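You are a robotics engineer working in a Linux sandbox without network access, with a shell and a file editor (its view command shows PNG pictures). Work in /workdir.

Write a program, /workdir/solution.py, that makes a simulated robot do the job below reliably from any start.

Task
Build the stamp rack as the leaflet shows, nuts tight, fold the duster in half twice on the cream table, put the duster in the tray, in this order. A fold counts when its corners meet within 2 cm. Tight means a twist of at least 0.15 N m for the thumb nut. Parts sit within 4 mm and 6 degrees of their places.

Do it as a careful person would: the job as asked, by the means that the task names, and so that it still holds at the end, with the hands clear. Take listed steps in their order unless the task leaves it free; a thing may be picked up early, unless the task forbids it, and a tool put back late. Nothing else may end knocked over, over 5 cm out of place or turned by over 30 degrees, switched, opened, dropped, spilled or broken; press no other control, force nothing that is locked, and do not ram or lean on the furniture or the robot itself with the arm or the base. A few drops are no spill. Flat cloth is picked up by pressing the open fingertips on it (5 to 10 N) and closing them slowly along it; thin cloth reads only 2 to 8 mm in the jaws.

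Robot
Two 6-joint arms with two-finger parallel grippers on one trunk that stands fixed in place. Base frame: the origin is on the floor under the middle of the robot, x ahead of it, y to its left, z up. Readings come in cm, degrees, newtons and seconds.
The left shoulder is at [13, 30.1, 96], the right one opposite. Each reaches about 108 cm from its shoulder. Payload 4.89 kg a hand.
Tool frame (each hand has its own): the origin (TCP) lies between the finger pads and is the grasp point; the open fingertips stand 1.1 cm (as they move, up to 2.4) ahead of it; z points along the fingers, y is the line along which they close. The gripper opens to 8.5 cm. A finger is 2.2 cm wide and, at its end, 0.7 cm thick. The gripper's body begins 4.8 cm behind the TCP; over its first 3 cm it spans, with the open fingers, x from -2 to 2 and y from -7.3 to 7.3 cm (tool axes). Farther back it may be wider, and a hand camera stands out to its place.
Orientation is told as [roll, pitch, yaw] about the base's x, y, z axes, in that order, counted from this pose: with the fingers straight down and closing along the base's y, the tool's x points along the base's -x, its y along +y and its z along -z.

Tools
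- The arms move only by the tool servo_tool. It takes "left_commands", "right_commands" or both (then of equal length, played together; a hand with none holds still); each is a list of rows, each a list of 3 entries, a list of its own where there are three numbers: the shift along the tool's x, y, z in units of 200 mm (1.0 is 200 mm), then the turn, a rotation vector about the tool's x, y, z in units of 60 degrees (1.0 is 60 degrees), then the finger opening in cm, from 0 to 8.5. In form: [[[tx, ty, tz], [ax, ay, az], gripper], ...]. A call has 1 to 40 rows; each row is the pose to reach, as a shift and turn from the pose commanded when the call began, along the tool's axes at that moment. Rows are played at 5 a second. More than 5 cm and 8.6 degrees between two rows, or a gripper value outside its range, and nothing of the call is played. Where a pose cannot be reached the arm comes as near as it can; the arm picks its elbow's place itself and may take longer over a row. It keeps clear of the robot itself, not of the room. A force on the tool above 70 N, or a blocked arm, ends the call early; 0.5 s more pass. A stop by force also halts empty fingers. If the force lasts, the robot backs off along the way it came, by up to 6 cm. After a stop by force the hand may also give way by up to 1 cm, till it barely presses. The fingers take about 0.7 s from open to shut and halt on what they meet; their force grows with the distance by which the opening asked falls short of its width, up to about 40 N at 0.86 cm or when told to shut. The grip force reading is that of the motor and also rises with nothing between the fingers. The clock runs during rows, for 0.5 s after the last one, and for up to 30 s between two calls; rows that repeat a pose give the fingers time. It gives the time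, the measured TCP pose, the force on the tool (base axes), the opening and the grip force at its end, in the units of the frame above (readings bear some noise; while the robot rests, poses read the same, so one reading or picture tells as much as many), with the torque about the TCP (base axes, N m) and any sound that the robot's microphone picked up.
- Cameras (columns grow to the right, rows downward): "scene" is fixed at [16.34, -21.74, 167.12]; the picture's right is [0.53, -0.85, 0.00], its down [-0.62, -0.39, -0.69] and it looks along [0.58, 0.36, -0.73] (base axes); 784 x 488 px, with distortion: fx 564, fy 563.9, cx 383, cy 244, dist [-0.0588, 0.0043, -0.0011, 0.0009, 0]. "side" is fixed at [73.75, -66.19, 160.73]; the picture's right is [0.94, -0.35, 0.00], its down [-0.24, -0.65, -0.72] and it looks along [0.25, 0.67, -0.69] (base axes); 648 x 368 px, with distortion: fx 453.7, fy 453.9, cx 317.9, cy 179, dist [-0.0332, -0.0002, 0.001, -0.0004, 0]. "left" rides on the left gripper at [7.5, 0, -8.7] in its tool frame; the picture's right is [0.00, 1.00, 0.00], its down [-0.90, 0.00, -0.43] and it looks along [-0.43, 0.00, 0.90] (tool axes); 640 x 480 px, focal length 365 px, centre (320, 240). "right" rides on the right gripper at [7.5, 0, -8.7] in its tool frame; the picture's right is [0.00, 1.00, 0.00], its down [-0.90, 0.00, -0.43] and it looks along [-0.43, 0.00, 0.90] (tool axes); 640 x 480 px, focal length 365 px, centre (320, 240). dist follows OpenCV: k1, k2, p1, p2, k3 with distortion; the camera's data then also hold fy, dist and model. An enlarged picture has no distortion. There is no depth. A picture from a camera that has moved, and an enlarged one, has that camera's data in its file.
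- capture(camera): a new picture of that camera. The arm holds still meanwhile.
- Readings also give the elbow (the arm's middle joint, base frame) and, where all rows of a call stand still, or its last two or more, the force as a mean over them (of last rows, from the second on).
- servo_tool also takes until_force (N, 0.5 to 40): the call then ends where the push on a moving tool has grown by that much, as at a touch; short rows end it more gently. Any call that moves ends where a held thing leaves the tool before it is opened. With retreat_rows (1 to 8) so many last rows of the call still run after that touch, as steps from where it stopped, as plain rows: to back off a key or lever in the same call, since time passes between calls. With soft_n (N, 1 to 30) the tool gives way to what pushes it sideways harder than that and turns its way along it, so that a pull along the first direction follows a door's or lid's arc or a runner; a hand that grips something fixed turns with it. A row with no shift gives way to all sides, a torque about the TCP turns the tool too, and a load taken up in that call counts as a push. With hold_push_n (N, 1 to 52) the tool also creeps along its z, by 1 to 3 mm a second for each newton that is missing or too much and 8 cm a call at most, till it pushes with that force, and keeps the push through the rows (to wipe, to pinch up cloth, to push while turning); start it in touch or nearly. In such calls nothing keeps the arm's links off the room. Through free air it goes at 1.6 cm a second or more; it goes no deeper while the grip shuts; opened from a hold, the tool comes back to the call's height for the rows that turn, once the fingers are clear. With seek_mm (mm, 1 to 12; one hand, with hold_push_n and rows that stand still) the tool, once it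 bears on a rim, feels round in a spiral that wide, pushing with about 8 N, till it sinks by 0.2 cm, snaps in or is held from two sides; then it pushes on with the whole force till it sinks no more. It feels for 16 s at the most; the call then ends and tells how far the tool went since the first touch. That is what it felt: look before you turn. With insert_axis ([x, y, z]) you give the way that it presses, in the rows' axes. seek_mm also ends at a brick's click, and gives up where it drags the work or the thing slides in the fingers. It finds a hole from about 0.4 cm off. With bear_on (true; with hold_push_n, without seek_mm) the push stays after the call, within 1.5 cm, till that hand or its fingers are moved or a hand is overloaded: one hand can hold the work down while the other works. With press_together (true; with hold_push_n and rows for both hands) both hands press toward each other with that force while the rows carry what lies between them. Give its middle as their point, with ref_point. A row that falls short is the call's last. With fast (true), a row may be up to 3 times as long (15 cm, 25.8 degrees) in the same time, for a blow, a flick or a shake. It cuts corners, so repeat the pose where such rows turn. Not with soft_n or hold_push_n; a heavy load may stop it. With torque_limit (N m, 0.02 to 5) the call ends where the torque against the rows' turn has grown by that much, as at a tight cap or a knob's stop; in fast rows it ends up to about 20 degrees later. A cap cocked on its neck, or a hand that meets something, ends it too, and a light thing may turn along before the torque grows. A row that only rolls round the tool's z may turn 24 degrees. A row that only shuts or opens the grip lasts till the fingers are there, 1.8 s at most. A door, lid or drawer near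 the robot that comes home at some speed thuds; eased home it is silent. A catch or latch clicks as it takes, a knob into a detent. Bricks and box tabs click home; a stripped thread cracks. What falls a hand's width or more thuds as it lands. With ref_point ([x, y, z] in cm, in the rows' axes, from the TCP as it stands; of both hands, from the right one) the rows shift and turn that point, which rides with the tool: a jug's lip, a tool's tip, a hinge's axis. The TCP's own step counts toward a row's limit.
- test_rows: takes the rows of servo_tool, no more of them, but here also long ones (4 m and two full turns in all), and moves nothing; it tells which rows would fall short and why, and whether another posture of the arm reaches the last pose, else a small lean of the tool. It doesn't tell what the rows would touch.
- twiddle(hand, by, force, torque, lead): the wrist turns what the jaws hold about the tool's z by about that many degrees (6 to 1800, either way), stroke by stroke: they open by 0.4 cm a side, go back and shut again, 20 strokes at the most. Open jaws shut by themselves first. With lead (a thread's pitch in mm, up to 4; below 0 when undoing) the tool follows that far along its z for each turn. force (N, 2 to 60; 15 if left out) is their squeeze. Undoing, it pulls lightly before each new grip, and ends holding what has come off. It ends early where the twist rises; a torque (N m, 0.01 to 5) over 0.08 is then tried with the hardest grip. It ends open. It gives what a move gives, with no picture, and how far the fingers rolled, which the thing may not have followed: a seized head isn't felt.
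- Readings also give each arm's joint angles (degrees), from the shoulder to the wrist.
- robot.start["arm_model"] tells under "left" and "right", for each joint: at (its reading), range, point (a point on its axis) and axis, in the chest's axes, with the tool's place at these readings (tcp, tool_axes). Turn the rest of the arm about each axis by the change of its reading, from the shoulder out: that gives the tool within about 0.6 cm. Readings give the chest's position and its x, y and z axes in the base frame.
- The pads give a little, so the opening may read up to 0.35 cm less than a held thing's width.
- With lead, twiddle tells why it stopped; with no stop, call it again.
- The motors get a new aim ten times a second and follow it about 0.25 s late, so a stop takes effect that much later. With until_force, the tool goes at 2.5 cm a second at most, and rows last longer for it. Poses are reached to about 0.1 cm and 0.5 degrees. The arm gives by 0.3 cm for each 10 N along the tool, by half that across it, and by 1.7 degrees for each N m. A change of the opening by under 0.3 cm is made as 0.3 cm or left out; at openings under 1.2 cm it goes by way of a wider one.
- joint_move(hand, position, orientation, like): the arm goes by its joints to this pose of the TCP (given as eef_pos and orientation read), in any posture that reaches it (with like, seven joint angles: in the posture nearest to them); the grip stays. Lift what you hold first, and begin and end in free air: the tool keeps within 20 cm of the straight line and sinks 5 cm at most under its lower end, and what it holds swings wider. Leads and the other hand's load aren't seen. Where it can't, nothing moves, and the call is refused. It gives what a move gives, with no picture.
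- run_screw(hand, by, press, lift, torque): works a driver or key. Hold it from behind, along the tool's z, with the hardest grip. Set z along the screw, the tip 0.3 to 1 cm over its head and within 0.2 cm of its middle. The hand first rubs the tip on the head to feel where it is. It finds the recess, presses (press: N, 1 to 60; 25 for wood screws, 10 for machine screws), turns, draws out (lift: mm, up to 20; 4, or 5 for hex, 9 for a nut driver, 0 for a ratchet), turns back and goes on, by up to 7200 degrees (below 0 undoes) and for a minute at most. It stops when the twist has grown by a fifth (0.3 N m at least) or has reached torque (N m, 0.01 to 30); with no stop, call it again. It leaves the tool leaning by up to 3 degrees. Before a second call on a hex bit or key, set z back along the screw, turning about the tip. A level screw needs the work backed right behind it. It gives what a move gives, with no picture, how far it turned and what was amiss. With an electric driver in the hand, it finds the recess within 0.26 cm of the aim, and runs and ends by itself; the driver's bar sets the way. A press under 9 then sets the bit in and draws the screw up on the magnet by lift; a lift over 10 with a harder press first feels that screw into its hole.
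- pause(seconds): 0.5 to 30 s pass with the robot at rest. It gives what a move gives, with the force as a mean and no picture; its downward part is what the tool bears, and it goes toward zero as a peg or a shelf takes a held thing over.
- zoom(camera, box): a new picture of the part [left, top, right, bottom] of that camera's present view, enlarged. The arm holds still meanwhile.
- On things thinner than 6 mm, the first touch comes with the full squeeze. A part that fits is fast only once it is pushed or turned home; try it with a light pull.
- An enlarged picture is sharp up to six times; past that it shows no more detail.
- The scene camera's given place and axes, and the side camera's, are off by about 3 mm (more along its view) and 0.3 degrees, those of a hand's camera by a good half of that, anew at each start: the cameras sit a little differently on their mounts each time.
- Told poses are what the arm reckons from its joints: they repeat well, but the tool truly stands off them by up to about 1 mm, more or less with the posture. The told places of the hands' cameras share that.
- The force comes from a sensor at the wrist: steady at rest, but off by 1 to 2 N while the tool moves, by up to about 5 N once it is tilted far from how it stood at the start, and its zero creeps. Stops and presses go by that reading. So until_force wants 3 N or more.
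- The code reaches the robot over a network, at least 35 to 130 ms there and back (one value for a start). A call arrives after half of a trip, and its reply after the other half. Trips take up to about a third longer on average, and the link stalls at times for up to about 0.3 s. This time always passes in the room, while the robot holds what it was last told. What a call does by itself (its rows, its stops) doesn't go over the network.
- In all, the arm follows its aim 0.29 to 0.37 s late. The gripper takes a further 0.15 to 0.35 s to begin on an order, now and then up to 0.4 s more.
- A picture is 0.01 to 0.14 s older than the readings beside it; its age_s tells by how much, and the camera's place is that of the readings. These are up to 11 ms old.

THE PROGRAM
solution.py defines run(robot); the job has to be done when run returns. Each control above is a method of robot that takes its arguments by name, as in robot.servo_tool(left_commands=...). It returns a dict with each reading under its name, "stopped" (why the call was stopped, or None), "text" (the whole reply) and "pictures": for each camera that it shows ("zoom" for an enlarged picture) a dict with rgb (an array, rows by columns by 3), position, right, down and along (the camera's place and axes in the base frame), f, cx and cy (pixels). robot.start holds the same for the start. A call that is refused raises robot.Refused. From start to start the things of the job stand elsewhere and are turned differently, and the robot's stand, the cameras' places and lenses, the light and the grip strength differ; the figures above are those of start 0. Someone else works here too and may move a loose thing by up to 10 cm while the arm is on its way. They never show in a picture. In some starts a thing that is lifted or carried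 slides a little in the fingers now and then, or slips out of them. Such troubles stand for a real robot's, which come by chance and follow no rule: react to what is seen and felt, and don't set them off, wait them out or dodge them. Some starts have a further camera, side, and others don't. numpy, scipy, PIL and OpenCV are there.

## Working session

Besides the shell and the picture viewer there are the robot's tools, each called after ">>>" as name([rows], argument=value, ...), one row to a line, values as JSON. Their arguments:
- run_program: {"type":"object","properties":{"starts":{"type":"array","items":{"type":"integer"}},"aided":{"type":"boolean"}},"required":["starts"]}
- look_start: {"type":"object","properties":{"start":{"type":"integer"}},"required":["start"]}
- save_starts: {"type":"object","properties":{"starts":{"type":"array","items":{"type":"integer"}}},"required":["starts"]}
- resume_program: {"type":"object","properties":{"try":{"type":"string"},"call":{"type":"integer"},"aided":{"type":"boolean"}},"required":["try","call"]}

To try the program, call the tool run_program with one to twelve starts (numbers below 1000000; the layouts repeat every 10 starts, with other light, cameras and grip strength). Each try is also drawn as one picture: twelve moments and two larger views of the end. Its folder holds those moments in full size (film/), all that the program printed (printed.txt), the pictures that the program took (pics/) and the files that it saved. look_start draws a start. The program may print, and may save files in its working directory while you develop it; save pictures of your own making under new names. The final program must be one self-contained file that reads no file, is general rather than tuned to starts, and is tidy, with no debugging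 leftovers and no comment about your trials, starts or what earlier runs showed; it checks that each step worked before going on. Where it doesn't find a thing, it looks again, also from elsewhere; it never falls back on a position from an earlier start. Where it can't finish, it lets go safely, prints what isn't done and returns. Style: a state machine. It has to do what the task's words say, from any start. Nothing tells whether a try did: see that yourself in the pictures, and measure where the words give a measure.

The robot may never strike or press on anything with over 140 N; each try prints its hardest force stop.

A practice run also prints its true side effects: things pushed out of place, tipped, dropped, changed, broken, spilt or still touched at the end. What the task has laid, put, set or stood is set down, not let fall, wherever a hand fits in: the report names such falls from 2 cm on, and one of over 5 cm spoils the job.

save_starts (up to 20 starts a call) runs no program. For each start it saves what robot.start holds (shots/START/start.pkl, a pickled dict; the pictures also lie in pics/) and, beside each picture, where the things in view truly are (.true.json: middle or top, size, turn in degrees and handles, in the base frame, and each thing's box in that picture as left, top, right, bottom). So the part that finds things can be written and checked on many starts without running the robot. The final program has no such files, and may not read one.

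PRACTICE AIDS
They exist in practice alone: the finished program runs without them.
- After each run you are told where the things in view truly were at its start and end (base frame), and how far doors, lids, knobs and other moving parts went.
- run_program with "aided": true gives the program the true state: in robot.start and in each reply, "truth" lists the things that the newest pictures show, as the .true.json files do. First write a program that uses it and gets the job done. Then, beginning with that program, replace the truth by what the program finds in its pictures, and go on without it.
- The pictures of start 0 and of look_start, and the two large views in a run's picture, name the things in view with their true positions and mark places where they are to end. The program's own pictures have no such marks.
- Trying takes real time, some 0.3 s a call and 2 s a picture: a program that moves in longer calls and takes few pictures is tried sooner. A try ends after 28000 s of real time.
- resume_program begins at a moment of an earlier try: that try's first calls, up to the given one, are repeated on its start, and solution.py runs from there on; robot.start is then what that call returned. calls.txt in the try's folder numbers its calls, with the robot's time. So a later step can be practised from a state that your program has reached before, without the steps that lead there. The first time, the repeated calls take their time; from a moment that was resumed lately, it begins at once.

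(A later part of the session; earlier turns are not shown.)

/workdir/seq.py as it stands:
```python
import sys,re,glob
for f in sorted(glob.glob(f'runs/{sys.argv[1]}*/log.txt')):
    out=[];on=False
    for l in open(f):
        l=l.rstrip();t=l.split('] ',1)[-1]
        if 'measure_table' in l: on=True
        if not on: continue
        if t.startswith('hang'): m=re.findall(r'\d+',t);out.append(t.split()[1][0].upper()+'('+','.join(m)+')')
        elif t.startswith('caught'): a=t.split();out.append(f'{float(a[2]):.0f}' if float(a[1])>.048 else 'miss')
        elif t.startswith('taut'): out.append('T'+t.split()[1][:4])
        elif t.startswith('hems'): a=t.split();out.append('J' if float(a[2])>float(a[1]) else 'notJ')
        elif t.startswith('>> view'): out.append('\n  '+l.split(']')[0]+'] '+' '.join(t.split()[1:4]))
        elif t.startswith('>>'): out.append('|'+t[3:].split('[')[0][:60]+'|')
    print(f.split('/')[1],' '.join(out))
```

>>> run_program(starts=[140,141,142,143,144,145,146,147,148,149], aided=true)

```text
start 140: the program ran to its end; ended at 272 s after 139 calls; force stops 0; side effects: none; picture: runs/042_start140/film.png
truly, at the start (base frame, cm): stamp rack base middle [90.7, 48.0, 75.1], turned -90.0 degrees; small ink pad middle [90.5, 68.0, 74.8], turned -90.0 degrees; rack post middle [81.5, 69.0, 80.0], turned -90.0 degrees; rack post middle [81.5, 51.0, 80.0], turned -90.0 degrees; slotted bar middle [67.5, 60.0, 76.9], turned -90.0 degrees; round stamp middle [80.5, 60.0, 78.5], turned -90.0 degrees; round stamp middle [73.7, 43.9, 76.9], turned -76.0 degrees; round stamp middle [80.5, 64.6, 78.5], turned -90.0 degrees; thumb nut middle [83.6, 73.4, 74.7], turned -115.0 degrees; thumb nut middle [62.2, 51.2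, 74.7], turned -169.0 degrees; stamp knob middle [87.6, 62.7, 75.1], turned -34.0 degrees; stamp knob middle [74.0, 60.0, 76.7], turned 90.0 degrees; stamp knob middle [76.1, 52.8, 76.7], turned -120.0 degrees; duster middle [82.4, 24.0, 75.9], its own corners [[76.5, 17.2, 74.1], [73.1, 26.1, 75.0], [86.7, 27.1, 74.1], [90.4, 15.4, 74.1]], 32% lying open; cream table top [98.5, 29.0, 74.0], turned -90.0 degrees; duster tray top [82.2, -10.0, 74.4], turned -65.0 degrees
truly, at the end (base frame, cm): stamp rack base middle [90.7, 48.0, 75.1], turned -90.0 degrees; small ink pad middle [90.5, 68.0, 74.8], turned -90.0 degrees; rack post middle [81.5, 69.0, 80.0], turned -90.0 degrees; rack post middle [81.5, 51.0, 80.0], turned -90.0 degrees; slotted bar middle [67.5, 60.0, 76.9], turned -90.0 degrees; round stamp middle [80.5, 60.0, 78.5], turned -90.0 degrees; round stamp middle [66.4, 84.4, 76.9], turned -78.0 degrees; round stamp middle [80.5, 64.6, 78.5], turned -90.0 degrees; thumb nut middle [83.6, 73.4, 74.7], turned -115.0 degrees; thumb nut middle [62.2, 51.2, 74.7], turned -169.0 degrees; stamp knob middle [87.6, 62.7, 75.1], turned -34.0 degrees; stamp knob middle [74.0, 60.0, 76.7], turned 90.0 degrees; stamp knob middle [76.1, 52.8, 76.7], turned -120.0 degrees; duster middle [84.4, -7.5, 74.8], its own corners [[84.7, -17.1, 75.2], [84.2, -18.0, 75.6], [84.0, -17.6, 74.5], [84.7, -17.1, 75.4]], 27% lying open; cream table top [98.5, 29.0, 74.0], turned -90.0 degrees; duster tray top [82.2, -10.0, 74.4], turned -65.0 degrees
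[24 34s] >> view 0 271 21.0x17.6 [ 9.6 12.3 13.7 14.  14.2 20.4]
[87 162s] >> view 24 754 35.7x21.8 [18.3 19.7 33.9 34.8 39.1 39.4]
[104 204s] >> strip 425 36.2x12.6 [ 1.3  2.1 34.9 35.2 35.2 35.5]
[121 236s] >> packet 219 17.8x13.0 [0.2 0.8 0.9 1.1 1.3 1.5]
[138 269s] >> tray 219 17.7x12.8 [0.2 1.  1.1 1.1 1.2 1.2]
[139 272s] >> The job is done.
[139 272s] >> END real 632 pics 44

start 141: the program ran to its end; ended at 296 s after 154 calls; force stops 0; side effects: none; picture: runs/042_start141/film.png
truly, at the start (base frame, cm): stamp rack base middle [95.4, 47.2, 75.1], turned -90.0 degrees; small ink pad middle [97.6, 65.9, 74.8], turned -70.0 degrees; rack post middle [86.5, 64.0, 80.0], turned -90.0 degrees; rack post middle [86.5, 46.0, 80.0], turned -90.0 degrees; slotted bar middle [72.5, 55.0, 76.9], turned -90.0 degrees; round stamp middle [85.5, 55.0, 78.5], turned -90.0 degrees; round stamp middle [78.8, 63.8, 78.5], turned 44.0 degrees; round stamp middle [85.5, 59.6, 78.5], turned -90.0 degrees; thumb nut middle [74.1, 39.8, 74.7], turned 69.0 degrees; thumb nut middle [85.4, 39.1, 74.7], turned -44.0 degrees; stamp knob middle [97.0, 71.2, 75.1], turned 21.0 degrees; stamp knob middle [79.0, 55.0, 76.7], turned 90.0 degrees; stamp knob middle [65.2, 52.0, 75.1], turned -142.0 degrees; duster middle [83.2, 11.2, 75.8], its own corners [[77.2, 2.0, 74.1], [75.5, 13.2, 75.9], [88.6, 15.6, 74.1], [93.4, 7.1, 74.4]], 29% lying open; cream table top [103.5, 24.0, 74.0], turned -90.0 degrees; duster tray top [81.7, -15.4, 74.4], turned -84.0 degrees
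truly, at the end (base frame, cm): stamp rack base middle [95.4, 47.2, 75.1], turned -90.0 degrees; small ink pad middle [97.6, 65.9, 74.8], turned -70.0 degrees; rack post middle [86.5, 64.0, 80.0], turned -90.0 degrees; rack post middle [86.5, 46.0, 80.0], turned -90.0 degrees; slotted bar middle [72.5, 55.0, 76.9], turned -90.0 degrees; round stamp middle [85.5, 55.0, 78.5], turned -90.0 degrees; round stamp middle [78.8, 63.8, 78.5], turned 44.0 degrees; round stamp middle [85.5, 59.6, 78.5], turned -90.0 degrees; thumb nut middle [71.6, 79.0, 74.7], turned -13.0 degrees; thumb nut middle [75.6, 79.0, 74.7], turned -138.0 degrees; stamp knob middle [97.0, 71.2, 75.1], turned 21.0 degrees; stamp knob middle [79.0, 55.0, 76.7], turned 90.0 degrees; stamp knob middle [65.2, 52.0, 75.1], turned -142.0 degrees; duster middle [84.9, -14.2, 74.8], its own corners [[81.1, -23.4, 74.5], [81.1, -23.6, 75.2], [81.4, -23.8, 74.8], [80.7, -23.5, 74.7]], 26% lying open; cream table top [103.5, 24.0, 74.0], turned -90.0 degrees; duster tray top [81.7, -15.4, 74.4], turned -84.0 degrees
[29 51s] >> view 0 236 19.2x17.3 [ 9.8 11.5 13.4 17.  17.7 19. ]
[92 171s] >> view 24 854 35.4x24.7 [24.2 24.3 34.8 35.3 42.3 43. ]
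[102 189s] >> smoothed 24 855 35.4x24.8 [24.2 24.6 34.9 35.3 42.6 43. ]
[119 229s] >> strip 421 36.2x12.5 [ 0.7  0.8 35.1 35.3 35.3 35.5]
[136 260s] >> packet 217 17.8x12.9 [0.5 0.6 0.6 0.7 0.9 0.9]
[153 293s] >> tray 211 17.5x12.8 [0.5 0.5 0.6 0.6 0.7 0.8]
[154 296s] >> The job is done.
[154 296s] >> END real 665 pics 47

start 142: the program ran to its end; ended at 280 s after 144 calls; force stops 0; side effects: none; picture: runs/042_start142/film.png
truly, at the start (base frame, cm): stamp rack base middle [94.9, 41.6, 75.1], turned -91.0 degrees; small ink pad middle [89.6, 62.4, 74.8], turned -101.0 degrees; rack post middle [81.5, 64.0, 80.0], turned -90.0 degrees; rack post middle [81.5, 46.0, 80.0], turned -90.0 degrees; slotted bar middle [67.5, 55.0, 76.9], turned -90.0 degrees; round stamp middle [80.5, 55.0, 78.5], turned -90.0 degrees; round stamp middle [86.8, 53.0, 75.4], turned -180.0 degrees; round stamp middle [80.5, 59.6, 78.5], turned -90.0 degrees; thumb nut middle [71.3, 68.7, 75.2], turned 179.0 degrees; thumb nut middle [88.4, 72.0, 74.7], turned -73.0 degrees; stamp knob middle [76.8, 43.4, 76.7], turned 3.0 degrees; stamp knob middle [74.0, 55.0, 76.7], turned 90.0 degrees; stamp knob middle [60.2, 53.9, 75.1], turned 81.0 degrees; duster middle [86.0, 9.7, 76.0], its own corners [[78.9, 2.6, 74.1], [79.4, 14.1, 76.5], [92.1, 12.5, 74.1], [92.6, 1.4, 74.2]], 29% lying open; cream table top [98.5, 24.0, 74.0], turned -90.0 degrees; duster tray top [77.7, -13.9, 74.4], turned -51.0 degrees
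truly, at the end (base frame, cm): stamp rack base middle [94.9, 41.6, 75.1], turned -91.0 degrees; small ink pad middle [89.6, 62.4, 74.8], turned -101.0 degrees; rack post middle [81.5, 64.0, 80.0], turned -90.0 degrees; rack post middle [82.3, 46.7, 80.1], turned -89.0 degrees; slotted bar middle [67.5, 55.0, 76.9], turned -90.0 degrees; round stamp middle [80.5, 55.0, 78.5], turned -90.0 degrees; round stamp middle [86.8, 53.0, 75.4], turned -180.0 degrees; round stamp middle [80.5, 59.6, 78.5], turned -90.0 degrees; thumb nut middle [71.3, 68.7, 75.2], turned 179.0 degrees; thumb nut middle [88.4, 72.0, 74.7], turned -73.0 degrees; stamp knob middle [76.8, 43.4, 76.7], turned 3.0 degrees; stamp knob middle [74.0, 55.0, 76.7], turned 90.0 degrees; stamp knob middle [60.2, 53.9, 75.1], turned 81.0 degrees; duster middle [80.0, -11.2, 74.8], its own corners [[82.4, -20.8, 74.8], [81.2, -21.5, 75.4], [81.2, -21.5, 74.5], [82.0, -20.6, 75.2]], 27% lying open; cream table top [98.5, 24.0, 74.0], turned -90.0 degrees; duster tray top [77.7, -13.9, 74.4], turned -51.0 degrees
[19 20s] >> view 0 244 18.9x16.7 [11.1 11.8 13.  13.8 16.5 18.5]
[82 148s] >> view 24 851 35.5x24.9 [23.8 24.1 34.7 35.  41.6 42.9]
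[92 170s] >> smoothed 24 853 35.4x24.8 [24.1 24.5 34.5 35.2 42.2 42.8]
[109 214s] >> strip 423 36.0x12.5 [ 1.   2.3 34.7 34.8 35.7 35.8]
[126 245s] >> packet 227 18.0x13.1 [0.4 0.7 0.9 1.2 1.3 1.4]
[143 277s] >> tray 219 17.6x13.1 [0.6 0.9 1.2 1.4 1.4 1.5]
[144 280s] >> The job is done.
[144 280s] >> END real 648 pics 47

start 143: the program ran to its end; ended at 315 s after 163 calls; force stops 0; side effects: none; picture: runs/042_start143/film.png
truly, at the start (base frame, cm): stamp rack base middle [98.6, 39.3, 75.1], turned -97.0 degrees; small ink pad middle [95.9, 57.0, 74.8], turned -95.0 degrees; rack post middle [86.5, 59.0, 80.0], turned -90.0 degrees; rack post middle [86.5, 41.0, 80.0], turned -90.0 degrees; slotted bar middle [72.5, 50.0, 76.9], turned -90.0 degrees; round stamp middle [85.5, 50.0, 78.5], turned -90.0 degrees; round stamp middle [75.9, 35.8, 76.9], turned -66.0 degrees; round stamp middle [85.5, 54.6, 78.5], turned -90.0 degrees; thumb nut middle [88.6, 34.5, 74.7], turned 10.0 degrees; thumb nut middle [79.2, 63.9, 75.2], turned -6.0 degrees; stamp knob middle [82.5, 31.0, 75.1], turned 129.0 degrees; stamp knob middle [79.0, 50.0, 76.7], turned 90.0 degrees; stamp knob middle [94.5, 63.5, 75.1], turned 15.0 degrees; duster middle [92.5, 12.8, 75.7], its own corners [[87.4, 2.7, 74.1], [84.5, 14.2, 76.2], [95.0, 18.3, 74.1], [104.7, 8.1, 74.5]], 36% lying open; cream table top [103.5, 19.0, 74.0], turned -90.0 degrees; duster tray top [85.1, -16.9, 74.4], turned -79.0 degrees
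truly, at the end (base frame, cm): stamp rack base middle [98.6, 39.3, 75.1], turned -97.0 degrees; small ink pad middle [95.9, 57.0, 74.8], turned -95.0 degrees; rack post middle [86.5, 59.0, 80.0], turned -90.0 degrees; rack post middle [86.5, 41.0, 80.0], turned -90.0 degrees; slotted bar middle [72.5, 50.0, 76.9], turned -90.0 degrees; round stamp middle [85.5, 50.0, 78.5], turned -90.0 degrees; round stamp middle [70.9, 73.9, 76.9], turned -157.0 degrees; round stamp middle [85.5, 54.6, 78.5], turned -90.0 degrees; thumb nut middle [75.2, 74.1, 74.7], turned -76.0 degrees; thumb nut middle [79.2, 63.9, 75.2], turned -6.0 degrees; stamp knob middle [79.8, 73.8, 75.1], turned 125.0 degrees; stamp knob middle [79.0, 50.0, 76.7], turned 90.0 degrees; stamp knob middle [94.5, 63.5, 75.1], turned 15.0 degrees; duster middle [88.3, -15.2, 74.8], its own corners [[85.2, -24.9, 74.5], [85.3, -24.8, 75.3], [85.6, -25.1, 74.9], [85.0, -24.9, 74.7]], 26% lying open; cream table top [103.5, 19.0, 74.0], turned -90.0 degrees; duster tray top [85.1, -16.9, 74.4], turned -79.0 degrees
[38 64s] >> view 0 290 21.4x19.4 [11.5 12.  14.1 17.4 18.1 21.2]
[101 186s] >> view 24 854 35.6x25.0 [24.1 24.7 34.8 35.8 42.8 43. ]
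[111 204s] >> smoothed 24 855 35.7x25.0 [24.1 24.7 34.8 35.8 42.8 43. ]
[128 248s] >> strip 426 36.2x12.5 [ 0.5  0.9 35.4 35.5 35.8 35.9]
[145 279s] >> packet 221 18.0x12.9 [0.4 0.7 0.7 0.8 0.8 0.9]
[162 312s] >> tray 212 17.6x12.8 [0.3 0.6 0.6 0.7 0.7 0.8]
[163 315s] >> The job is done.
[163 315s] >> END real 692 pics 50

start 144: the program ran to its end; ended at 398 s after 206 calls; force stops 0; side effects: none; picture: runs/042_start144/film.png
truly, at the start (base frame, cm): stamp rack base middle [95.8, 41.5, 75.1], turned -93.0 degrees; small ink pad middle [98.2, 61.9, 74.8], turned -83.0 degrees; rack post middle [86.5, 59.0, 80.0], turned -90.0 degrees; rack post middle [86.5, 41.0, 80.0], turned -90.0 degrees; slotted bar middle [72.5, 50.0, 76.9], turned -90.0 degrees; round stamp middle [85.5, 50.0, 78.5], turned -90.0 degrees; round stamp middle [99.4, 65.4, 76.4], turned 156.0 degrees; round stamp middle [85.5, 54.6, 78.5], turned -90.0 degrees; thumb nut middle [82.4, 41.0, 76.3], turned 107.0 degrees; thumb nut middle [64.9, 44.5, 74.7], turned -92.0 degrees; stamp knob middle [87.4, 36.5, 75.1], turned -120.0 degrees; stamp knob middle [79.0, 50.0, 76.7], turned 90.0 degrees; stamp knob middle [72.8, 29.5, 75.2], turned -137.0 degrees; duster middle [86.4, 9.7, 75.6], its own corners [[81.6, 0.6, 74.1], [77.9, 10.7, 74.1], [91.4, 14.9, 74.1], [97.9, 7.8, 74.4]], 33% lying open; cream table top [103.5, 19.0, 74.0], turned -90.0 degrees; duster tray top [86.6, -19.4, 74.4], turned -107.0 degrees
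truly, at the end (base frame, cm): stamp rack base middle [95.8, 41.5, 75.1], turned -93.0 degrees; small ink pad middle [98.2, 61.9, 74.8], turned -83.0 degrees; rack post middle [86.5, 59.0, 80.0], turned -90.0 degrees; rack post middle [86.5, 41.0, 80.0], turned -90.0 degrees; slotted bar middle [72.5, 50.0, 76.9], turned -90.0 degrees; round stamp middle [85.5, 50.0, 78.5], turned -90.0 degrees; round stamp middle [99.4, 65.4, 76.4], turned 156.0 degrees; round stamp middle [85.5, 54.6, 78.5], turned -90.0 degrees; thumb nut middle [82.4, 41.0, 76.3], turned 107.0 degrees; thumb nut middle [64.9, 44.5, 74.7], turned -92.0 degrees; stamp knob middle [71.6, 73.5, 75.1], turned 149.0 degrees; stamp knob middle [79.0, 50.0, 76.7], turned 90.0 degrees; stamp knob middle [75.4, 73.0, 75.2], turned -136.0 degrees; duster middle [90.2, -19.6, 74.8], its own corners [[82.5, -25.9, 74.5], [82.5, -26.0, 75.6], [82.9, -26.7, 75.2], [82.3, -25.8, 75.0]], 26% lying open; cream table top [103.5, 19.0, 74.0], turned -90.0 degrees; duster tray top [86.6, -19.4, 74.4], turned -107.0 degrees
[41 63s] >> view 0 267 20.5x18.9 [ 9.6 10.8 14.1 17.3 17.8 20.2]
[144 272s] >> view 24 843 35.5x24.8 [23.7 24.4 34.5 34.8 41.8 42.6]
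[154 290s] >> smoothed 24 843 35.5x24.8 [23.8 24.4 34.7 34.8 41.8 42.7]
[171 329s] >> strip 423 36.2x12.6 [ 0.5  2.1 34.7 34.7 35.6 35.6]
[188 360s] >> packet 215 17.9x12.8 [0.4 0.9 1.  1.  1.1 1.1]
[205 395s] >> tray 214 17.9x12.9 [0.5 0.7 0.9 1.1 1.1 1.1]
[206 398s] >> The job is done.
[206 398s] >> END real 872 pics 66

start 145: the program ran to its end; ended at 755 s after 419 calls; force stops 0; side effects: none; picture: runs/042_start145/film.png
truly, at the start (base frame, cm): stamp rack base middle [91.3, 39.4, 75.1], turned -89.0 degrees; small ink pad middle [92.0, 58.9, 74.8], turned -76.0 degrees; rack post middle [81.5, 59.0, 80.0], turned -90.0 degrees; rack post middle [81.5, 41.0, 80.0], turned -90.0 degrees; slotted bar middle [67.5, 50.0, 76.9], turned -90.0 degrees; round stamp middle [80.5, 50.0, 78.5], turned -90.0 degrees; round stamp middle [85.2, 36.6, 75.6], turned -54.0 degrees; round stamp middle [80.5, 54.6, 78.5], turned -90.0 degrees; thumb nut middle [73.3, 64.3, 74.7], turned 36.0 degrees; thumb nut middle [95.7, 61.8, 74.7], turned -127.0 degrees; stamp knob middle [74.6, 31.4, 75.1], turned 179.0 degrees; stamp knob middle [74.0, 50.0, 76.7], turned 90.0 degrees; stamp knob middle [90.6, 52.9, 75.1], turned 164.0 degrees; duster middle [81.3, 7.0, 75.7], its own corners [[70.6, 1.3, 74.1], [73.6, 13.3, 75.0], [87.1, 8.0, 74.1], [81.7, -0.1, 76.6]], 34% lying open; cream table top [98.5, 19.0, 74.0], turned -90.0 degrees; duster tray top [78.1, -20.2, 74.4], turned -84.0 degrees
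truly, at the end (base frame, cm): stamp rack base middle [92.1, 39.6, 75.1], turned -88.0 degrees; small ink pad middle [92.0, 58.9, 74.8], turned -76.0 degrees; rack post middle [81.5, 59.0, 80.0], turned -90.0 degrees; rack post middle [81.5, 41.0, 80.0], turned -90.0 degrees; slotted bar middle [67.5, 50.0, 76.9], turned -90.0 degrees; round stamp middle [80.5, 50.0, 78.5], turned -90.0 degrees; round stamp middle [85.8, 37.7, 75.4], turned -53.0 degrees; round stamp middle [80.5, 54.6, 78.5], turned -90.0 degrees; thumb nut middle [73.3, 64.3, 74.7], turned 36.0 degrees; thumb nut middle [95.7, 61.8, 74.7], turned -127.0 degrees; stamp knob middle [70.5, 74.3, 75.1], turned 178.0 degrees; stamp knob middle [74.0, 50.0, 76.7], turned 90.0 degrees; stamp knob middle [90.6, 52.9, 75.1], turned 164.0 degrees; duster middle [72.3, 13.7, 74.2], its own corners [[84.9, -3.0, 74.8], [83.9, 31.8, 74.2], [59.5, 30.8, 74.1], [61.5, -3.0, 76.6]], 97% lying open; cream table top [98.5, 19.0, 74.0], turned -90.0 degrees; duster tray top [78.2, -15.1, 74.4], turned -95.0 degrees
[375 674s] >> view 24 842 35.5x24.5 [23.5 24.4 34.  34.8 41.4 42.3]
[385 692s] >> smoothed 24 843 35.5x24.5 [23.5 24.3 34.  34.9 41.5 42.3]
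[385 692s] >> fold_once: the hand cannot get at the duster there
[392 703s] >> view 24 841 35.6x24.5 [23.5 24.3 34.  34.9 41.5 42.3]
[402 722s] >> smoothed 24 842 35.5x24.5 [23.5 24.4 34.  34.9 41.5 42.3]
[405 726s] >> fold_once: the duster's corner is no longer where it was
[414 740s] >> view 24 842 35.5x24.5 [23.5 24.4 34.  34.9 41.5 42.3]
[419 755s] >> LIMIT
[419 755s] >> END real 1501 pics 142

start 146: the program ran to its end; ended at 535 s after 275 calls; force stops 0; side effects: duster is still touched; picture: runs/042_start146/film.png
truly, at the start (base frame, cm): stamp rack base middle [92.4, 40.3, 75.1], turned -77.0 degrees; small ink pad middle [91.9, 64.5, 74.8], turned -65.0 degrees; rack post middle [81.5, 64.0, 80.0], turned -90.0 degrees; rack post middle [81.5, 46.0, 80.0], turned -90.0 degrees; slotted bar middle [67.5, 55.0, 76.9], turned -90.0 degrees; round stamp middle [80.5, 55.0, 78.5], turned -90.0 degrees; round stamp middle [69.5, 72.3, 76.9], turned 36.0 degrees; round stamp middle [80.5, 59.6, 78.5], turned -90.0 degrees; thumb nut middle [75.0, 64.5, 76.3], turned 90.0 degrees; thumb nut middle [77.7, 35.4, 74.7], turned -25.0 degrees; stamp knob middle [76.5, 72.7, 75.1], turned 9.0 degrees; stamp knob middle [74.0, 55.0, 76.7], turned 90.0 degrees; stamp knob middle [90.6, 69.9, 75.2], turned -154.0 degrees; duster middle [83.9, 16.7, 75.8], its own corners [[79.1, 6.0, 74.1], [74.8, 15.0, 74.7], [89.9, 22.7, 74.1], [93.0, 15.7, 74.1]], 31% lying open; cream table top [98.5, 24.0, 74.0], turned -90.0 degrees; duster tray top [78.1, -15.1, 74.4], turned -103.0 degrees
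truly, at the end (base frame, cm): stamp rack base middle [92.4, 40.3, 75.1], turned -77.0 degrees; small ink pad middle [91.9, 64.5, 74.8], turned -65.0 degrees; rack post middle [81.5, 64.0, 80.0], turned -90.0 degrees; rack post middle [81.5, 46.0, 80.0], turned -90.0 degrees; slotted bar middle [67.5, 55.0, 76.9], turned -90.0 degrees; round stamp middle [80.5, 55.0, 78.5], turned -90.0 degrees; round stamp middle [69.5, 72.3, 76.9], turned 36.0 degrees; round stamp middle [80.5, 59.6, 78.5], turned -90.0 degrees; thumb nut middle [75.0, 64.5, 76.3], turned 90.0 degrees; thumb nut middle [66.2, 79.1, 74.7], turned -23.0 degrees; stamp knob middle [76.5, 72.7, 75.1], turned 9.0 degrees; stamp knob middle [74.0, 55.0, 76.7], turned 90.0 degrees; stamp knob middle [90.6, 69.9, 75.2], turned -154.0 degrees; duster middle [76.0, 19.2, 97.7], its own corners [[77.4, 22.2, 99.1], [76.9, 18.1, 78.0], [73.2, 19.0, 84.1], [76.0, 21.9, 115.7]], 12% lying open; cream table top [98.5, 24.0, 74.0], turned -90.0 degrees; duster tray top [78.1, -15.1, 74.4], turned -103.0 degrees
[184 364s] >> packet 220 17.7x12.7 [0.3 0.3 0.4 0.4 0.5 0.7]
[201 398s] >> tray 216 17.5x13.4 [0.3 0.5 0.7 0.8 1.  1.1]
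[201 398s] >> stow: the folded duster is out of shape (17.5 by 13.4 cm)
[206 407s] >> view 0 223 18.0x13.5 [0.3 0.5 0.7 0.8 1.  1.1]
[206 407s] >> inspect_duster: the hand cannot get at any tip of the duster
[213 419s] >> view 0 223 17.9x13.8 [0.3 0.5 0.7 0.8 1.  1.1]
[273 530s] >> catch_corner: the hand stopped on its way (out of reach)
[275 535s] >> LIMIT
[275 535s] >> END real 1504 pics 83

start 147: the program ran to its end; ended at 521 s after 260 calls; force stops 0; side effects: none; picture: runs/042_start147/film.png
truly, at the start (base frame, cm): stamp rack base middle [91.1, 51.8, 75.1], turned -93.0 degrees; small ink pad middle [90.8, 69.1, 74.8], turned -94.0 degrees; rack post middle [81.5, 69.0, 80.0], turned -90.0 degrees; rack post middle [81.5, 51.0, 80.0], turned -90.0 degrees; slotted bar middle [67.5, 60.0, 76.9], turned -90.0 degrees; round stamp middle [80.5, 60.0, 78.5], turned -90.0 degrees; round stamp middle [61.3, 59.9, 76.9], turned 66.0 degrees; round stamp middle [80.5, 64.6, 78.5], turned -90.0 degrees; thumb nut middle [93.1, 76.1, 74.7], turned 141.0 degrees; thumb nut middle [82.5, 54.9, 76.3], turned 74.0 degrees; stamp knob middle [78.8, 43.3, 75.1], turned 36.0 degrees; stamp knob middle [74.0, 60.0, 76.7], turned 90.0 degrees; stamp knob middle [77.8, 77.2, 75.1], turned -104.0 degrees; duster middle [85.2, 24.9, 75.8], its own corners [[79.4, 17.8, 74.1], [76.5, 26.5, 74.6], [91.5, 30.0, 74.1], [90.5, 14.0, 74.1]], 33% lying open; cream table top [98.5, 29.0, 74.0], turned -90.0 degrees; duster tray top [80.0, -9.5, 74.4], turned -87.0 degrees
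truly, at the end (base frame, cm): stamp rack base middle [91.1, 51.8, 75.1], turned -93.0 degrees; small ink pad middle [90.8, 69.1, 74.8], turned -94.0 degrees; rack post middle [81.5, 69.0, 80.0], turned -90.0 degrees; rack post middle [81.5, 51.0, 80.0], turned -90.0 degrees; slotted bar middle [67.5, 60.0, 76.9], turned -90.0 degrees; round stamp middle [80.5, 60.0, 78.5], turned -90.0 degrees; round stamp middle [61.3, 59.9, 76.9], turned 66.0 degrees; round stamp middle [80.5, 64.6, 78.5], turned -90.0 degrees; thumb nut middle [93.1, 76.1, 74.7], turned 141.0 degrees; thumb nut middle [82.5, 54.9, 76.3], turned 74.0 degrees; stamp knob middle [66.5, 84.0, 75.1], turned 33.0 degrees; stamp knob middle [74.0, 60.0, 76.7], turned 90.0 degrees; stamp knob middle [77.8, 77.2, 75.1], turned -104.0 degrees; duster middle [82.9, -8.0, 74.8], its own corners [[78.9, -17.3, 74.5], [78.8, -16.9, 75.9], [79.3, -17.2, 74.9], [78.4, -17.5, 74.6]], 26% lying open; cream table top [98.5, 29.0, 74.0], turned -90.0 degrees; duster tray top [80.0, -9.5, 74.4], turned -87.0 degrees
[24 36s] >> view 0 259 20.4x17.4 [ 9.2 11.7 15.4 16.  17.2 18.8]
[93 166s] >> catch_corner: the duster does not hang by a corner
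[103 192s] >> view 0 181 15.9x15.8 [ 6.6  8.3  9.2 12.6 15.1 20.1]
[208 410s] >> view 24 742 35.5x21.5 [18.9 19.8 34.5 35.5 39.2 40.8]
[225 450s] >> strip 425 36.2x12.5 [ 0.9  1.4 35.2 35.3 35.4 35.5]
[242 483s] >> packet 214 17.7x12.7 [0.5 0.7 0.8 1.2 1.7 1.7]
[259 518s] >> tray 214 17.6x12.8 [0.5 0.6 1.  1.2 1.5 1.5]
[260 521s] >> The job is done.
[260 521s] >> END real 1360 pics 78

start 148: the program ran to its end; ended at 301 s after 157 calls; force stops 0; side effects: none; picture: runs/042_start148/film.png
truly, at the start (base frame, cm): stamp rack base middle [94.6, 53.1, 75.1], turned -90.0 degrees; small ink pad middle [90.1, 70.1, 74.8], turned -88.0 degrees; rack post middle [81.5, 74.0, 80.0], turned -90.0 degrees; rack post middle [81.5, 56.0, 80.0], turned -90.0 degrees; slotted bar middle [67.5, 65.0, 76.9], turned -90.0 degrees; round stamp middle [80.5, 65.0, 78.5], turned -90.0 degrees; round stamp middle [76.0, 50.6, 76.9], turned -86.0 degrees; round stamp middle [80.5, 69.6, 78.5], turned -90.0 degrees; thumb nut middle [91.9, 79.8, 74.7], turned -64.0 degrees; thumb nut middle [60.9, 66.4, 74.7], turned 48.0 degrees; stamp knob middle [68.1, 79.3, 75.1], turned 76.0 degrees; stamp knob middle [74.0, 65.0, 76.7], turned 90.0 degrees; stamp knob middle [84.4, 82.6, 75.1], turned -4.0 degrees; duster middle [78.7, 22.1, 76.0], its own corners [[72.4, 17.9, 74.1], [71.4, 27.4, 75.8], [83.4, 24.0, 74.1], [86.2, 13.7, 74.1]], 31% lying open; cream table top [98.5, 34.0, 74.0], turned -90.0 degrees; duster tray top [76.2, -5.1, 74.4], turned -70.0 degrees
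truly, at the end (base frame, cm): stamp rack base middle [94.6, 53.1, 75.1], turned -90.0 degrees; small ink pad middle [90.1, 70.1, 74.8], turned -88.0 degrees; rack post middle [81.5, 74.0, 80.0], turned -90.0 degrees; rack post middle [81.5, 56.0, 80.0], turned -90.0 degrees; slotted bar middle [67.5, 65.0, 76.9], turned -90.0 degrees; round stamp middle [80.5, 65.0, 78.5], turned -90.0 degrees; round stamp middle [83.2, 49.3, 75.6], turned 109.0 degrees; round stamp middle [80.5, 69.6, 78.5], turned -90.0 degrees; thumb nut middle [91.9, 79.8, 74.7], turned -64.0 degrees; thumb nut middle [60.9, 66.4, 74.7], turned 48.0 degrees; stamp knob middle [68.1, 79.3, 75.1], turned 76.0 degrees; stamp knob middle [74.0, 65.0, 76.7], turned 90.0 degrees; stamp knob middle [84.4, 82.6, 75.1], turned -4.0 degrees; duster middle [79.3, -3.3, 74.8], its own corners [[76.6, -13.6, 74.5], [77.3, -12.2, 76.4], [77.5, -12.7, 74.9], [76.3, -13.5, 75.2]], 27% lying open; cream table top [98.5, 34.0, 74.0], turned -90.0 degrees; duster tray top [76.2, -5.1, 74.4], turned -70.0 degrees
[36 46s] >> view 0 261 18.7x18.4 [ 9.7 10.7 12.6 12.6 14.4 20.2]
[99 170s] >> view 22 831 35.6x24.8 [18.  24.6 32.  35.6 36.  43. ]
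[105 189s] >> smoothed 24 834 35.6x24.7 [20.2 24.8 31.4 35.7 37.  42.8]
[122 230s] >> strip 426 36.1x12.6 [ 1.3  1.4 35.5 35.6 35.8 36. ]
[139 265s] >> packet 221 17.9x12.9 [0.8 1.3 1.4 2.2 3.  3.1]
[156 298s] >> tray 221 17.9x13.3 [0.8 1.3 1.5 1.6 2.  2.5]
[157 301s] >> The job is done.
[157 301s] >> END real 749 pics 54

start 149: the program ran to its end; ended at 298 s after 154 calls; force stops 0; side effects: none; picture: runs/042_start149/film.png
truly, at the start (base frame, cm): stamp rack base middle [93.0, 42.6, 75.1], turned -104.0 degrees; small ink pad middle [90.2, 64.2, 74.8], turned -74.0 degrees; rack post middle [81.5, 64.0, 80.0], turned -90.0 degrees; rack post middle [81.5, 46.0, 80.0], turned -90.0 degrees; slotted bar middle [67.5, 55.0, 76.9], turned -90.0 degrees; round stamp middle [80.5, 55.0, 78.5], turned -90.0 degrees; round stamp middle [74.0, 39.4, 76.9], turned 53.0 degrees; round stamp middle [80.5, 59.6, 78.5], turned -90.0 degrees; thumb nut middle [77.6, 65.6, 76.3], turned 49.0 degrees; thumb nut middle [88.7, 73.3, 74.7], turned 46.0 degrees; stamp knob middle [81.2, 37.2, 75.1], turned 55.0 degrees; stamp knob middle [74.0, 55.0, 76.7], turned 90.0 degrees; stamp knob middle [99.5, 67.4, 75.1], turned -52.0 degrees; duster middle [86.3, 14.2, 75.4], its own corners [[81.3, 7.6, 74.1], [78.2, 16.0, 76.4], [91.8, 19.6, 74.1], [96.5, 11.1, 74.1]], 32% lying open; cream table top [98.5, 24.0, 74.0], turned -90.0 degrees; duster tray top [81.6, -14.4, 74.4], turned -73.0 degrees
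truly, at the end (base frame, cm): stamp rack base middle [93.0, 42.6, 75.1], turned -104.0 degrees; small ink pad middle [90.2, 64.2, 74.8], turned -74.0 degrees; rack post middle [81.5, 64.0, 80.0], turned -90.0 degrees; rack post middle [81.5, 46.0, 80.0], turned -90.0 degrees; slotted bar middle [67.5, 55.0, 76.9], turned -90.0 degrees; round stamp middle [80.5, 55.0, 78.5], turned -90.0 degrees; round stamp middle [66.7, 78.8, 76.9], turned -33.0 degrees; round stamp middle [80.5, 59.6, 78.5], turned -90.0 degrees; thumb nut middle [77.6, 65.6, 76.3], turned 49.0 degrees; thumb nut middle [88.7, 73.3, 74.7], turned 46.0 degrees; stamp knob middle [70.5, 79.0, 75.1], turned 57.0 degrees; stamp knob middle [74.0, 55.0, 76.7], turned 90.0 degrees; stamp knob middle [99.5, 67.4, 75.1], turned -52.0 degrees; duster middle [84.4, -12.3, 74.8], its own corners [[82.1, -22.3, 74.5], [82.9, -22.2, 75.7], [83.4, -22.4, 74.9], [82.0, -22.2, 75.0]], 27% lying open; cream table top [98.5, 24.0, 74.0], turned -90.0 degrees; duster tray top [81.6, -14.4, 74.4], turned -73.0 degrees
[29 48s] >> view 0 264 20.3x18.2 [ 9.2  9.7 14.3 15.6 15.9 19.1]
[92 169s] >> view 24 850 35.6x24.9 [24.2 24.7 34.8 35.7 42.8 43. ]
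[102 188s] >> smoothed 24 852 35.6x25.0 [24.3 24.7 34.8 35.7 42.9 42.9]
[119 230s] >> strip 424 36.0x12.5 [ 0.7  0.7 35.5 35.6 35.7 35.8]
[136 262s] >> packet 224 17.9x13.0 [0.7 0.9 0.9 0.9 1.  1.4]
[153 295s] >> tray 217 17.8x12.9 [0.5 1.  1.1 1.4 1.4 1.4]
[154 298s] >> The job is done.
[154 298s] >> END real 630 pics 47
```

```bash
cd /workdir && export PYTHONPATH=$PYTHONPATH:/workdir; python3 seq.py 042_start14[5-8] | cut -c1-420; grep -h "rel \|inhand" runs/042_start14*/log.txt | cut -d']' -f2- | tr '\n' ';' | cut -c1-3000; echo; grep -n "tray \[" runs/042_start145/log.txt
```

```text
042_start145 
  [37 54s] view 0 272 L(3,17,23,31) 31 |catch_corner: the duster is not in the fingers| 
  [67 114s] view 0 230 L(8,14,20,26) 26 R(1,18,31,38) 38 T41.9 notJ L(3,18,30,37) 36 R(2,19,30,39) 38 T42.0 J T33.9 |spread: the hand stopped on its way (fell short)| 
  [176 340s] view 24 842 |smoothed 24 842 35.5x24.5 | |fold_once: the hand cannot get at the duster there| 
  [195 371s] view 24 841 |smoothed 24 841 35.6x24.5 | |fold_once: the hand cannot get at the duster there| 
  [212 400s] view 24 842 |smoothed 24 842 35.6x24.5 | |fold_once: the hand cannot get at the duster there| 
  [231 431s] view 24 842 |smoothed 24 841 35.6x24.4 | |fold_once: the hand cannot get at the duster there| 
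  [248 461s] view 24 841 |smoothed 24 841 35.6x24.5 | |fold_once: the hand cannot get at the duster there| 
  [267 492s] view 24 840 |smoothed 24 842 35.7x24.5 | |fold_once: the hand cannot get at the duster there| 
  [284 521s] view 24 841 |smoothed 24 842 35.5x24.5 | |fold_once: the hand cannot get at the duster there| 
  [303 552s] view 24 842 |smoothed 24 841 35.5x24.5 | |fold_once: the hand cannot get at the duster there| 
  [320 582s] view 24 842 |smoothed 24 840 35.6x24.4 | |fold_once: the hand cannot get at the duster there| 
  [339 613s] view 24 841 |smoothed 24 841 35.5x24.5 | |fold_once: the hand cannot get at the duster there| 
  [356 642s] view 24 841 |smoothed 24 842 35.6x24.5 | |fold_once: the hand cannot get at the duster there| 
  [375 674s] view 24 842 |smoothed 24 843 35.5x24.5 | |fold_once: the hand cannot get at the duster there| 
  [392 703s] view 24 841 |smoothed 24 842 35.5x24.5 | |fold_once: the duster's corner is no longer where it was| 
  [414 740s] view 24 842 |LIMIT| |END real 1501 pics 142|
042_start146 
  [24 35s] view 0 268 L(5,14,29,34) miss L(5,14,29,34) 34 R(1,16,30,37) 37 T41.9 notJ L(3,18,30,37) 36 R(1,19,32,39) 39 T41.9 J T34.8 
  [140 273s] view 24 854 |smoothed 24 855 35.5x24.7 | T32.8 |strip 419 35.7x12.2 | |packet 220 17.7x12.7 | |tray 216 17.5x13.4 | |stow: the folded duster is out of shape (17.5 by 13.4 cm)| 
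  [206 407s] view 0 223 |inspect_duster: the hand cannot get at any tip of the duster| 
  [213 419s] view 0 223 L(12,16,17,18) 19 R(2,11,31,32) miss R(2,11,31,32) miss R(2,10,31,33) 32 T39.5 |catch_corner: the hand stopped on its way (out of reach)| |LIMIT| |END real 1504 pics 83|
042_start147 
  [24 36s] view 0 259 L(3,12,28,34) miss L(3,12,28,34) miss L(3,12,28,34) miss L(3,12,28,34) miss L(3,12,28,34) 34 |catch_corner: the duster does not hang by a corner| 
  [103 192s] view 0 181 L(9,14,20,23) 23 R(2,18,33,39) 39 T41.9 L(3,18,30,37) 36 R(1,22,31,40) 40 T41.8 J T34.1 
  [208 410s] view 24 742 T32.1 |strip 425 36.2x12.5 | |packet 214 17.7x12.7 | |tray 214 17.6x12.8 | |The job is done.| |END real 1360 pics 78|
042_start148 
  [36 46s] view 0 261 L(3,14,18,20) 20 R(1,20,32,39) 39 T41.9 J T34.9 
  [99 170s] view 22 831 |smoothed 24 834 35.6x24.7 | T32.7 |strip 426 36.1x12.6 | |packet 221 17.9x12.9 | |tray 221 17.9x13.3 | |The job is done.| |END real 749 pics 54|
 inhand [-2.93  0.67 -1.3 ]; inhand [-0.4   0.   -0.25]; rel [ 0.  -0.6  2.2] [-0.   0.1  1.2]; rel [ 0.1 -1.3  1.9] [-2.5 -1.2  1.3]; inhand [ 0.45  0.19 -2.3 ]; inhand [ 0.12 -0.02 -0.94]; rel [0.1 0.3 1.6] [-0.   0.   1.2]; rel [1.4 0.3 0.2] [ 1.9 -0.8  1.2]; inhand [-1.31 -2.56  1.64]; inhand [-0.43  0.04 -0.94]; rel [ 0.1 -0.1  2.8] [-0.1  0.1  1.4]; rel [4.1 0.3 1.3] [0.9 0.2 0.1]; inhand [ 2.23  0.4  -3.04]; inhand [ 0.46 -0.   -1.76]; rel [-0.1  0.1  2.7] [0.  0.1 1.3]; rel [ 2.2 -0.1  0.5] [1.  0.1 0.1]; inhand [-2.51 -1.23  2.15]; inhand [ 0.25  0.03 -1.92]; inhand [ 2.7  -0.41 -1.92]; inhand [-1.05  0.05 -1.45]; rel [-0.   0.5  3.2] [-0.   0.1  1.4]; rel [ 3.1 -0.4  0.6] [ 1.9 -0.7  0.4]; inhand [ 2.97  0.61 -1.62]; inhand [-5.04  5.51  3.68]; inhand [ 0.07 -0.08 -1.18]; inhand [ 2.43  0.57 -1.76]; inhand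 [-0.39 -0.06 -1.84]; rel [0.  0.4 2.3] [0.1 0.1 2.6]; rel [2.7 0.1 0.3] [ 3.4 -0.5  1.2]; inhand [ 4.45 -0.39 -1.21]; inhand [ 4.43 -0.43 -1.22]; inhand [ 0.21  0.03 -1.38]; inhand [ 2.42  0.75 -1.76]; inhand [ 0.01 -0.   -0.73]; rel [-0.  0.  2.] [0.  0.  1.7]; rel [ 1.7 -0.5  0.1] [ 2.2 -0.8  0.1]; inhand [ 2.76 -7.13  8.61]; inhand [-0.3   1.74  0.25]; inhand [-0.3   1.63  0.23]; inhand [-1.53  1.58  0.92]; inhand [-2.29  0.68 -1.97]; inhand [-2.3   0.63 -1.9 ]; inhand [-2.29  0.64 -1.87]; inhand [-2.3   0.67 -1.96]; inhand [-2.37  0.68 -1.96]; inhand [2.08 2.03 8.4 ]; inhand [-1.38 -0.84 -0.16]; inhand [ 2.26  0.2  -1.78]; inhand [ 0.01  0.02 -0.85]; rel [-0.  -0.3  2.8] [-0.1  0.2  1.1]; rel [-0.1 -0.2  1.2] [-1.7 -0.6  0.6]; inhand [ 2.23  0.36 -2.41]; inhand [ 0.26 -0.06 -0.74]; rel [-0.1 -0.7  2.4] [-0.  -0.   1.3]; rel [-2.7 -3.2  2.9] [ 1.1 -0.   0.1]; inhand [ 0.39  0.17 -2.81]; inhand [-0.33  0.03  0.69]; rel [-0.1  0.1  2.5] [0.  0.  1.3]; rel [ 2.3 -0.1  0.8] [1.  0.  0.1];

6:[35 50s] tray [ 78.   -19.98  76.  ] 6.00 1.00
35:[63 109s] tray [ 78.39 -20.29  76.  ] 6.00 0.90
140:[172 334s] tray [ 78.14 -15.21  76.  ] -6.00 0.99
158:[189 364s] tray [ 78.14 -15.21  76.  ] -6.00 0.98
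177:[208 395s] tray [ 78.14 -15.21  76.  ] -6.00 0.99
195:[225 424s] tray [ 78.14 -15.21  76.  ] -6.00 0.98
214:[244 455s] tray [ 78.14 -15.21  76.  ] -6.00 0.99
232:[261 485s] tray [ 78.14 -15.21  76.  ] -6.00 0.99
251:[280 516s] tray [ 78.14 -15.21  76.  ] -6.00 0.99
269:[297 545s] tray [ 78.14 -15.21  76.  ] -6.00 0.99
288:[316 576s] tray [ 78.14 -15.21  76.  ] -6.00 0.98
306:[333 606s] tray [ 78.14 -15.21  76.  ] -6.00 0.99
325:[352 637s] tray [ 78.14 -15.21  76.  ] -6.00 0.99
343:[369 667s] tray [ 78.14 -15.21  76.  ] -6.00 0.99
362:[388 698s] tray [ 78.14 -15.21  76.  ] -6.00 0.99
382:[408 733s] tray [ 78.14 -15.21  76.  ] -6.00 0.99
```

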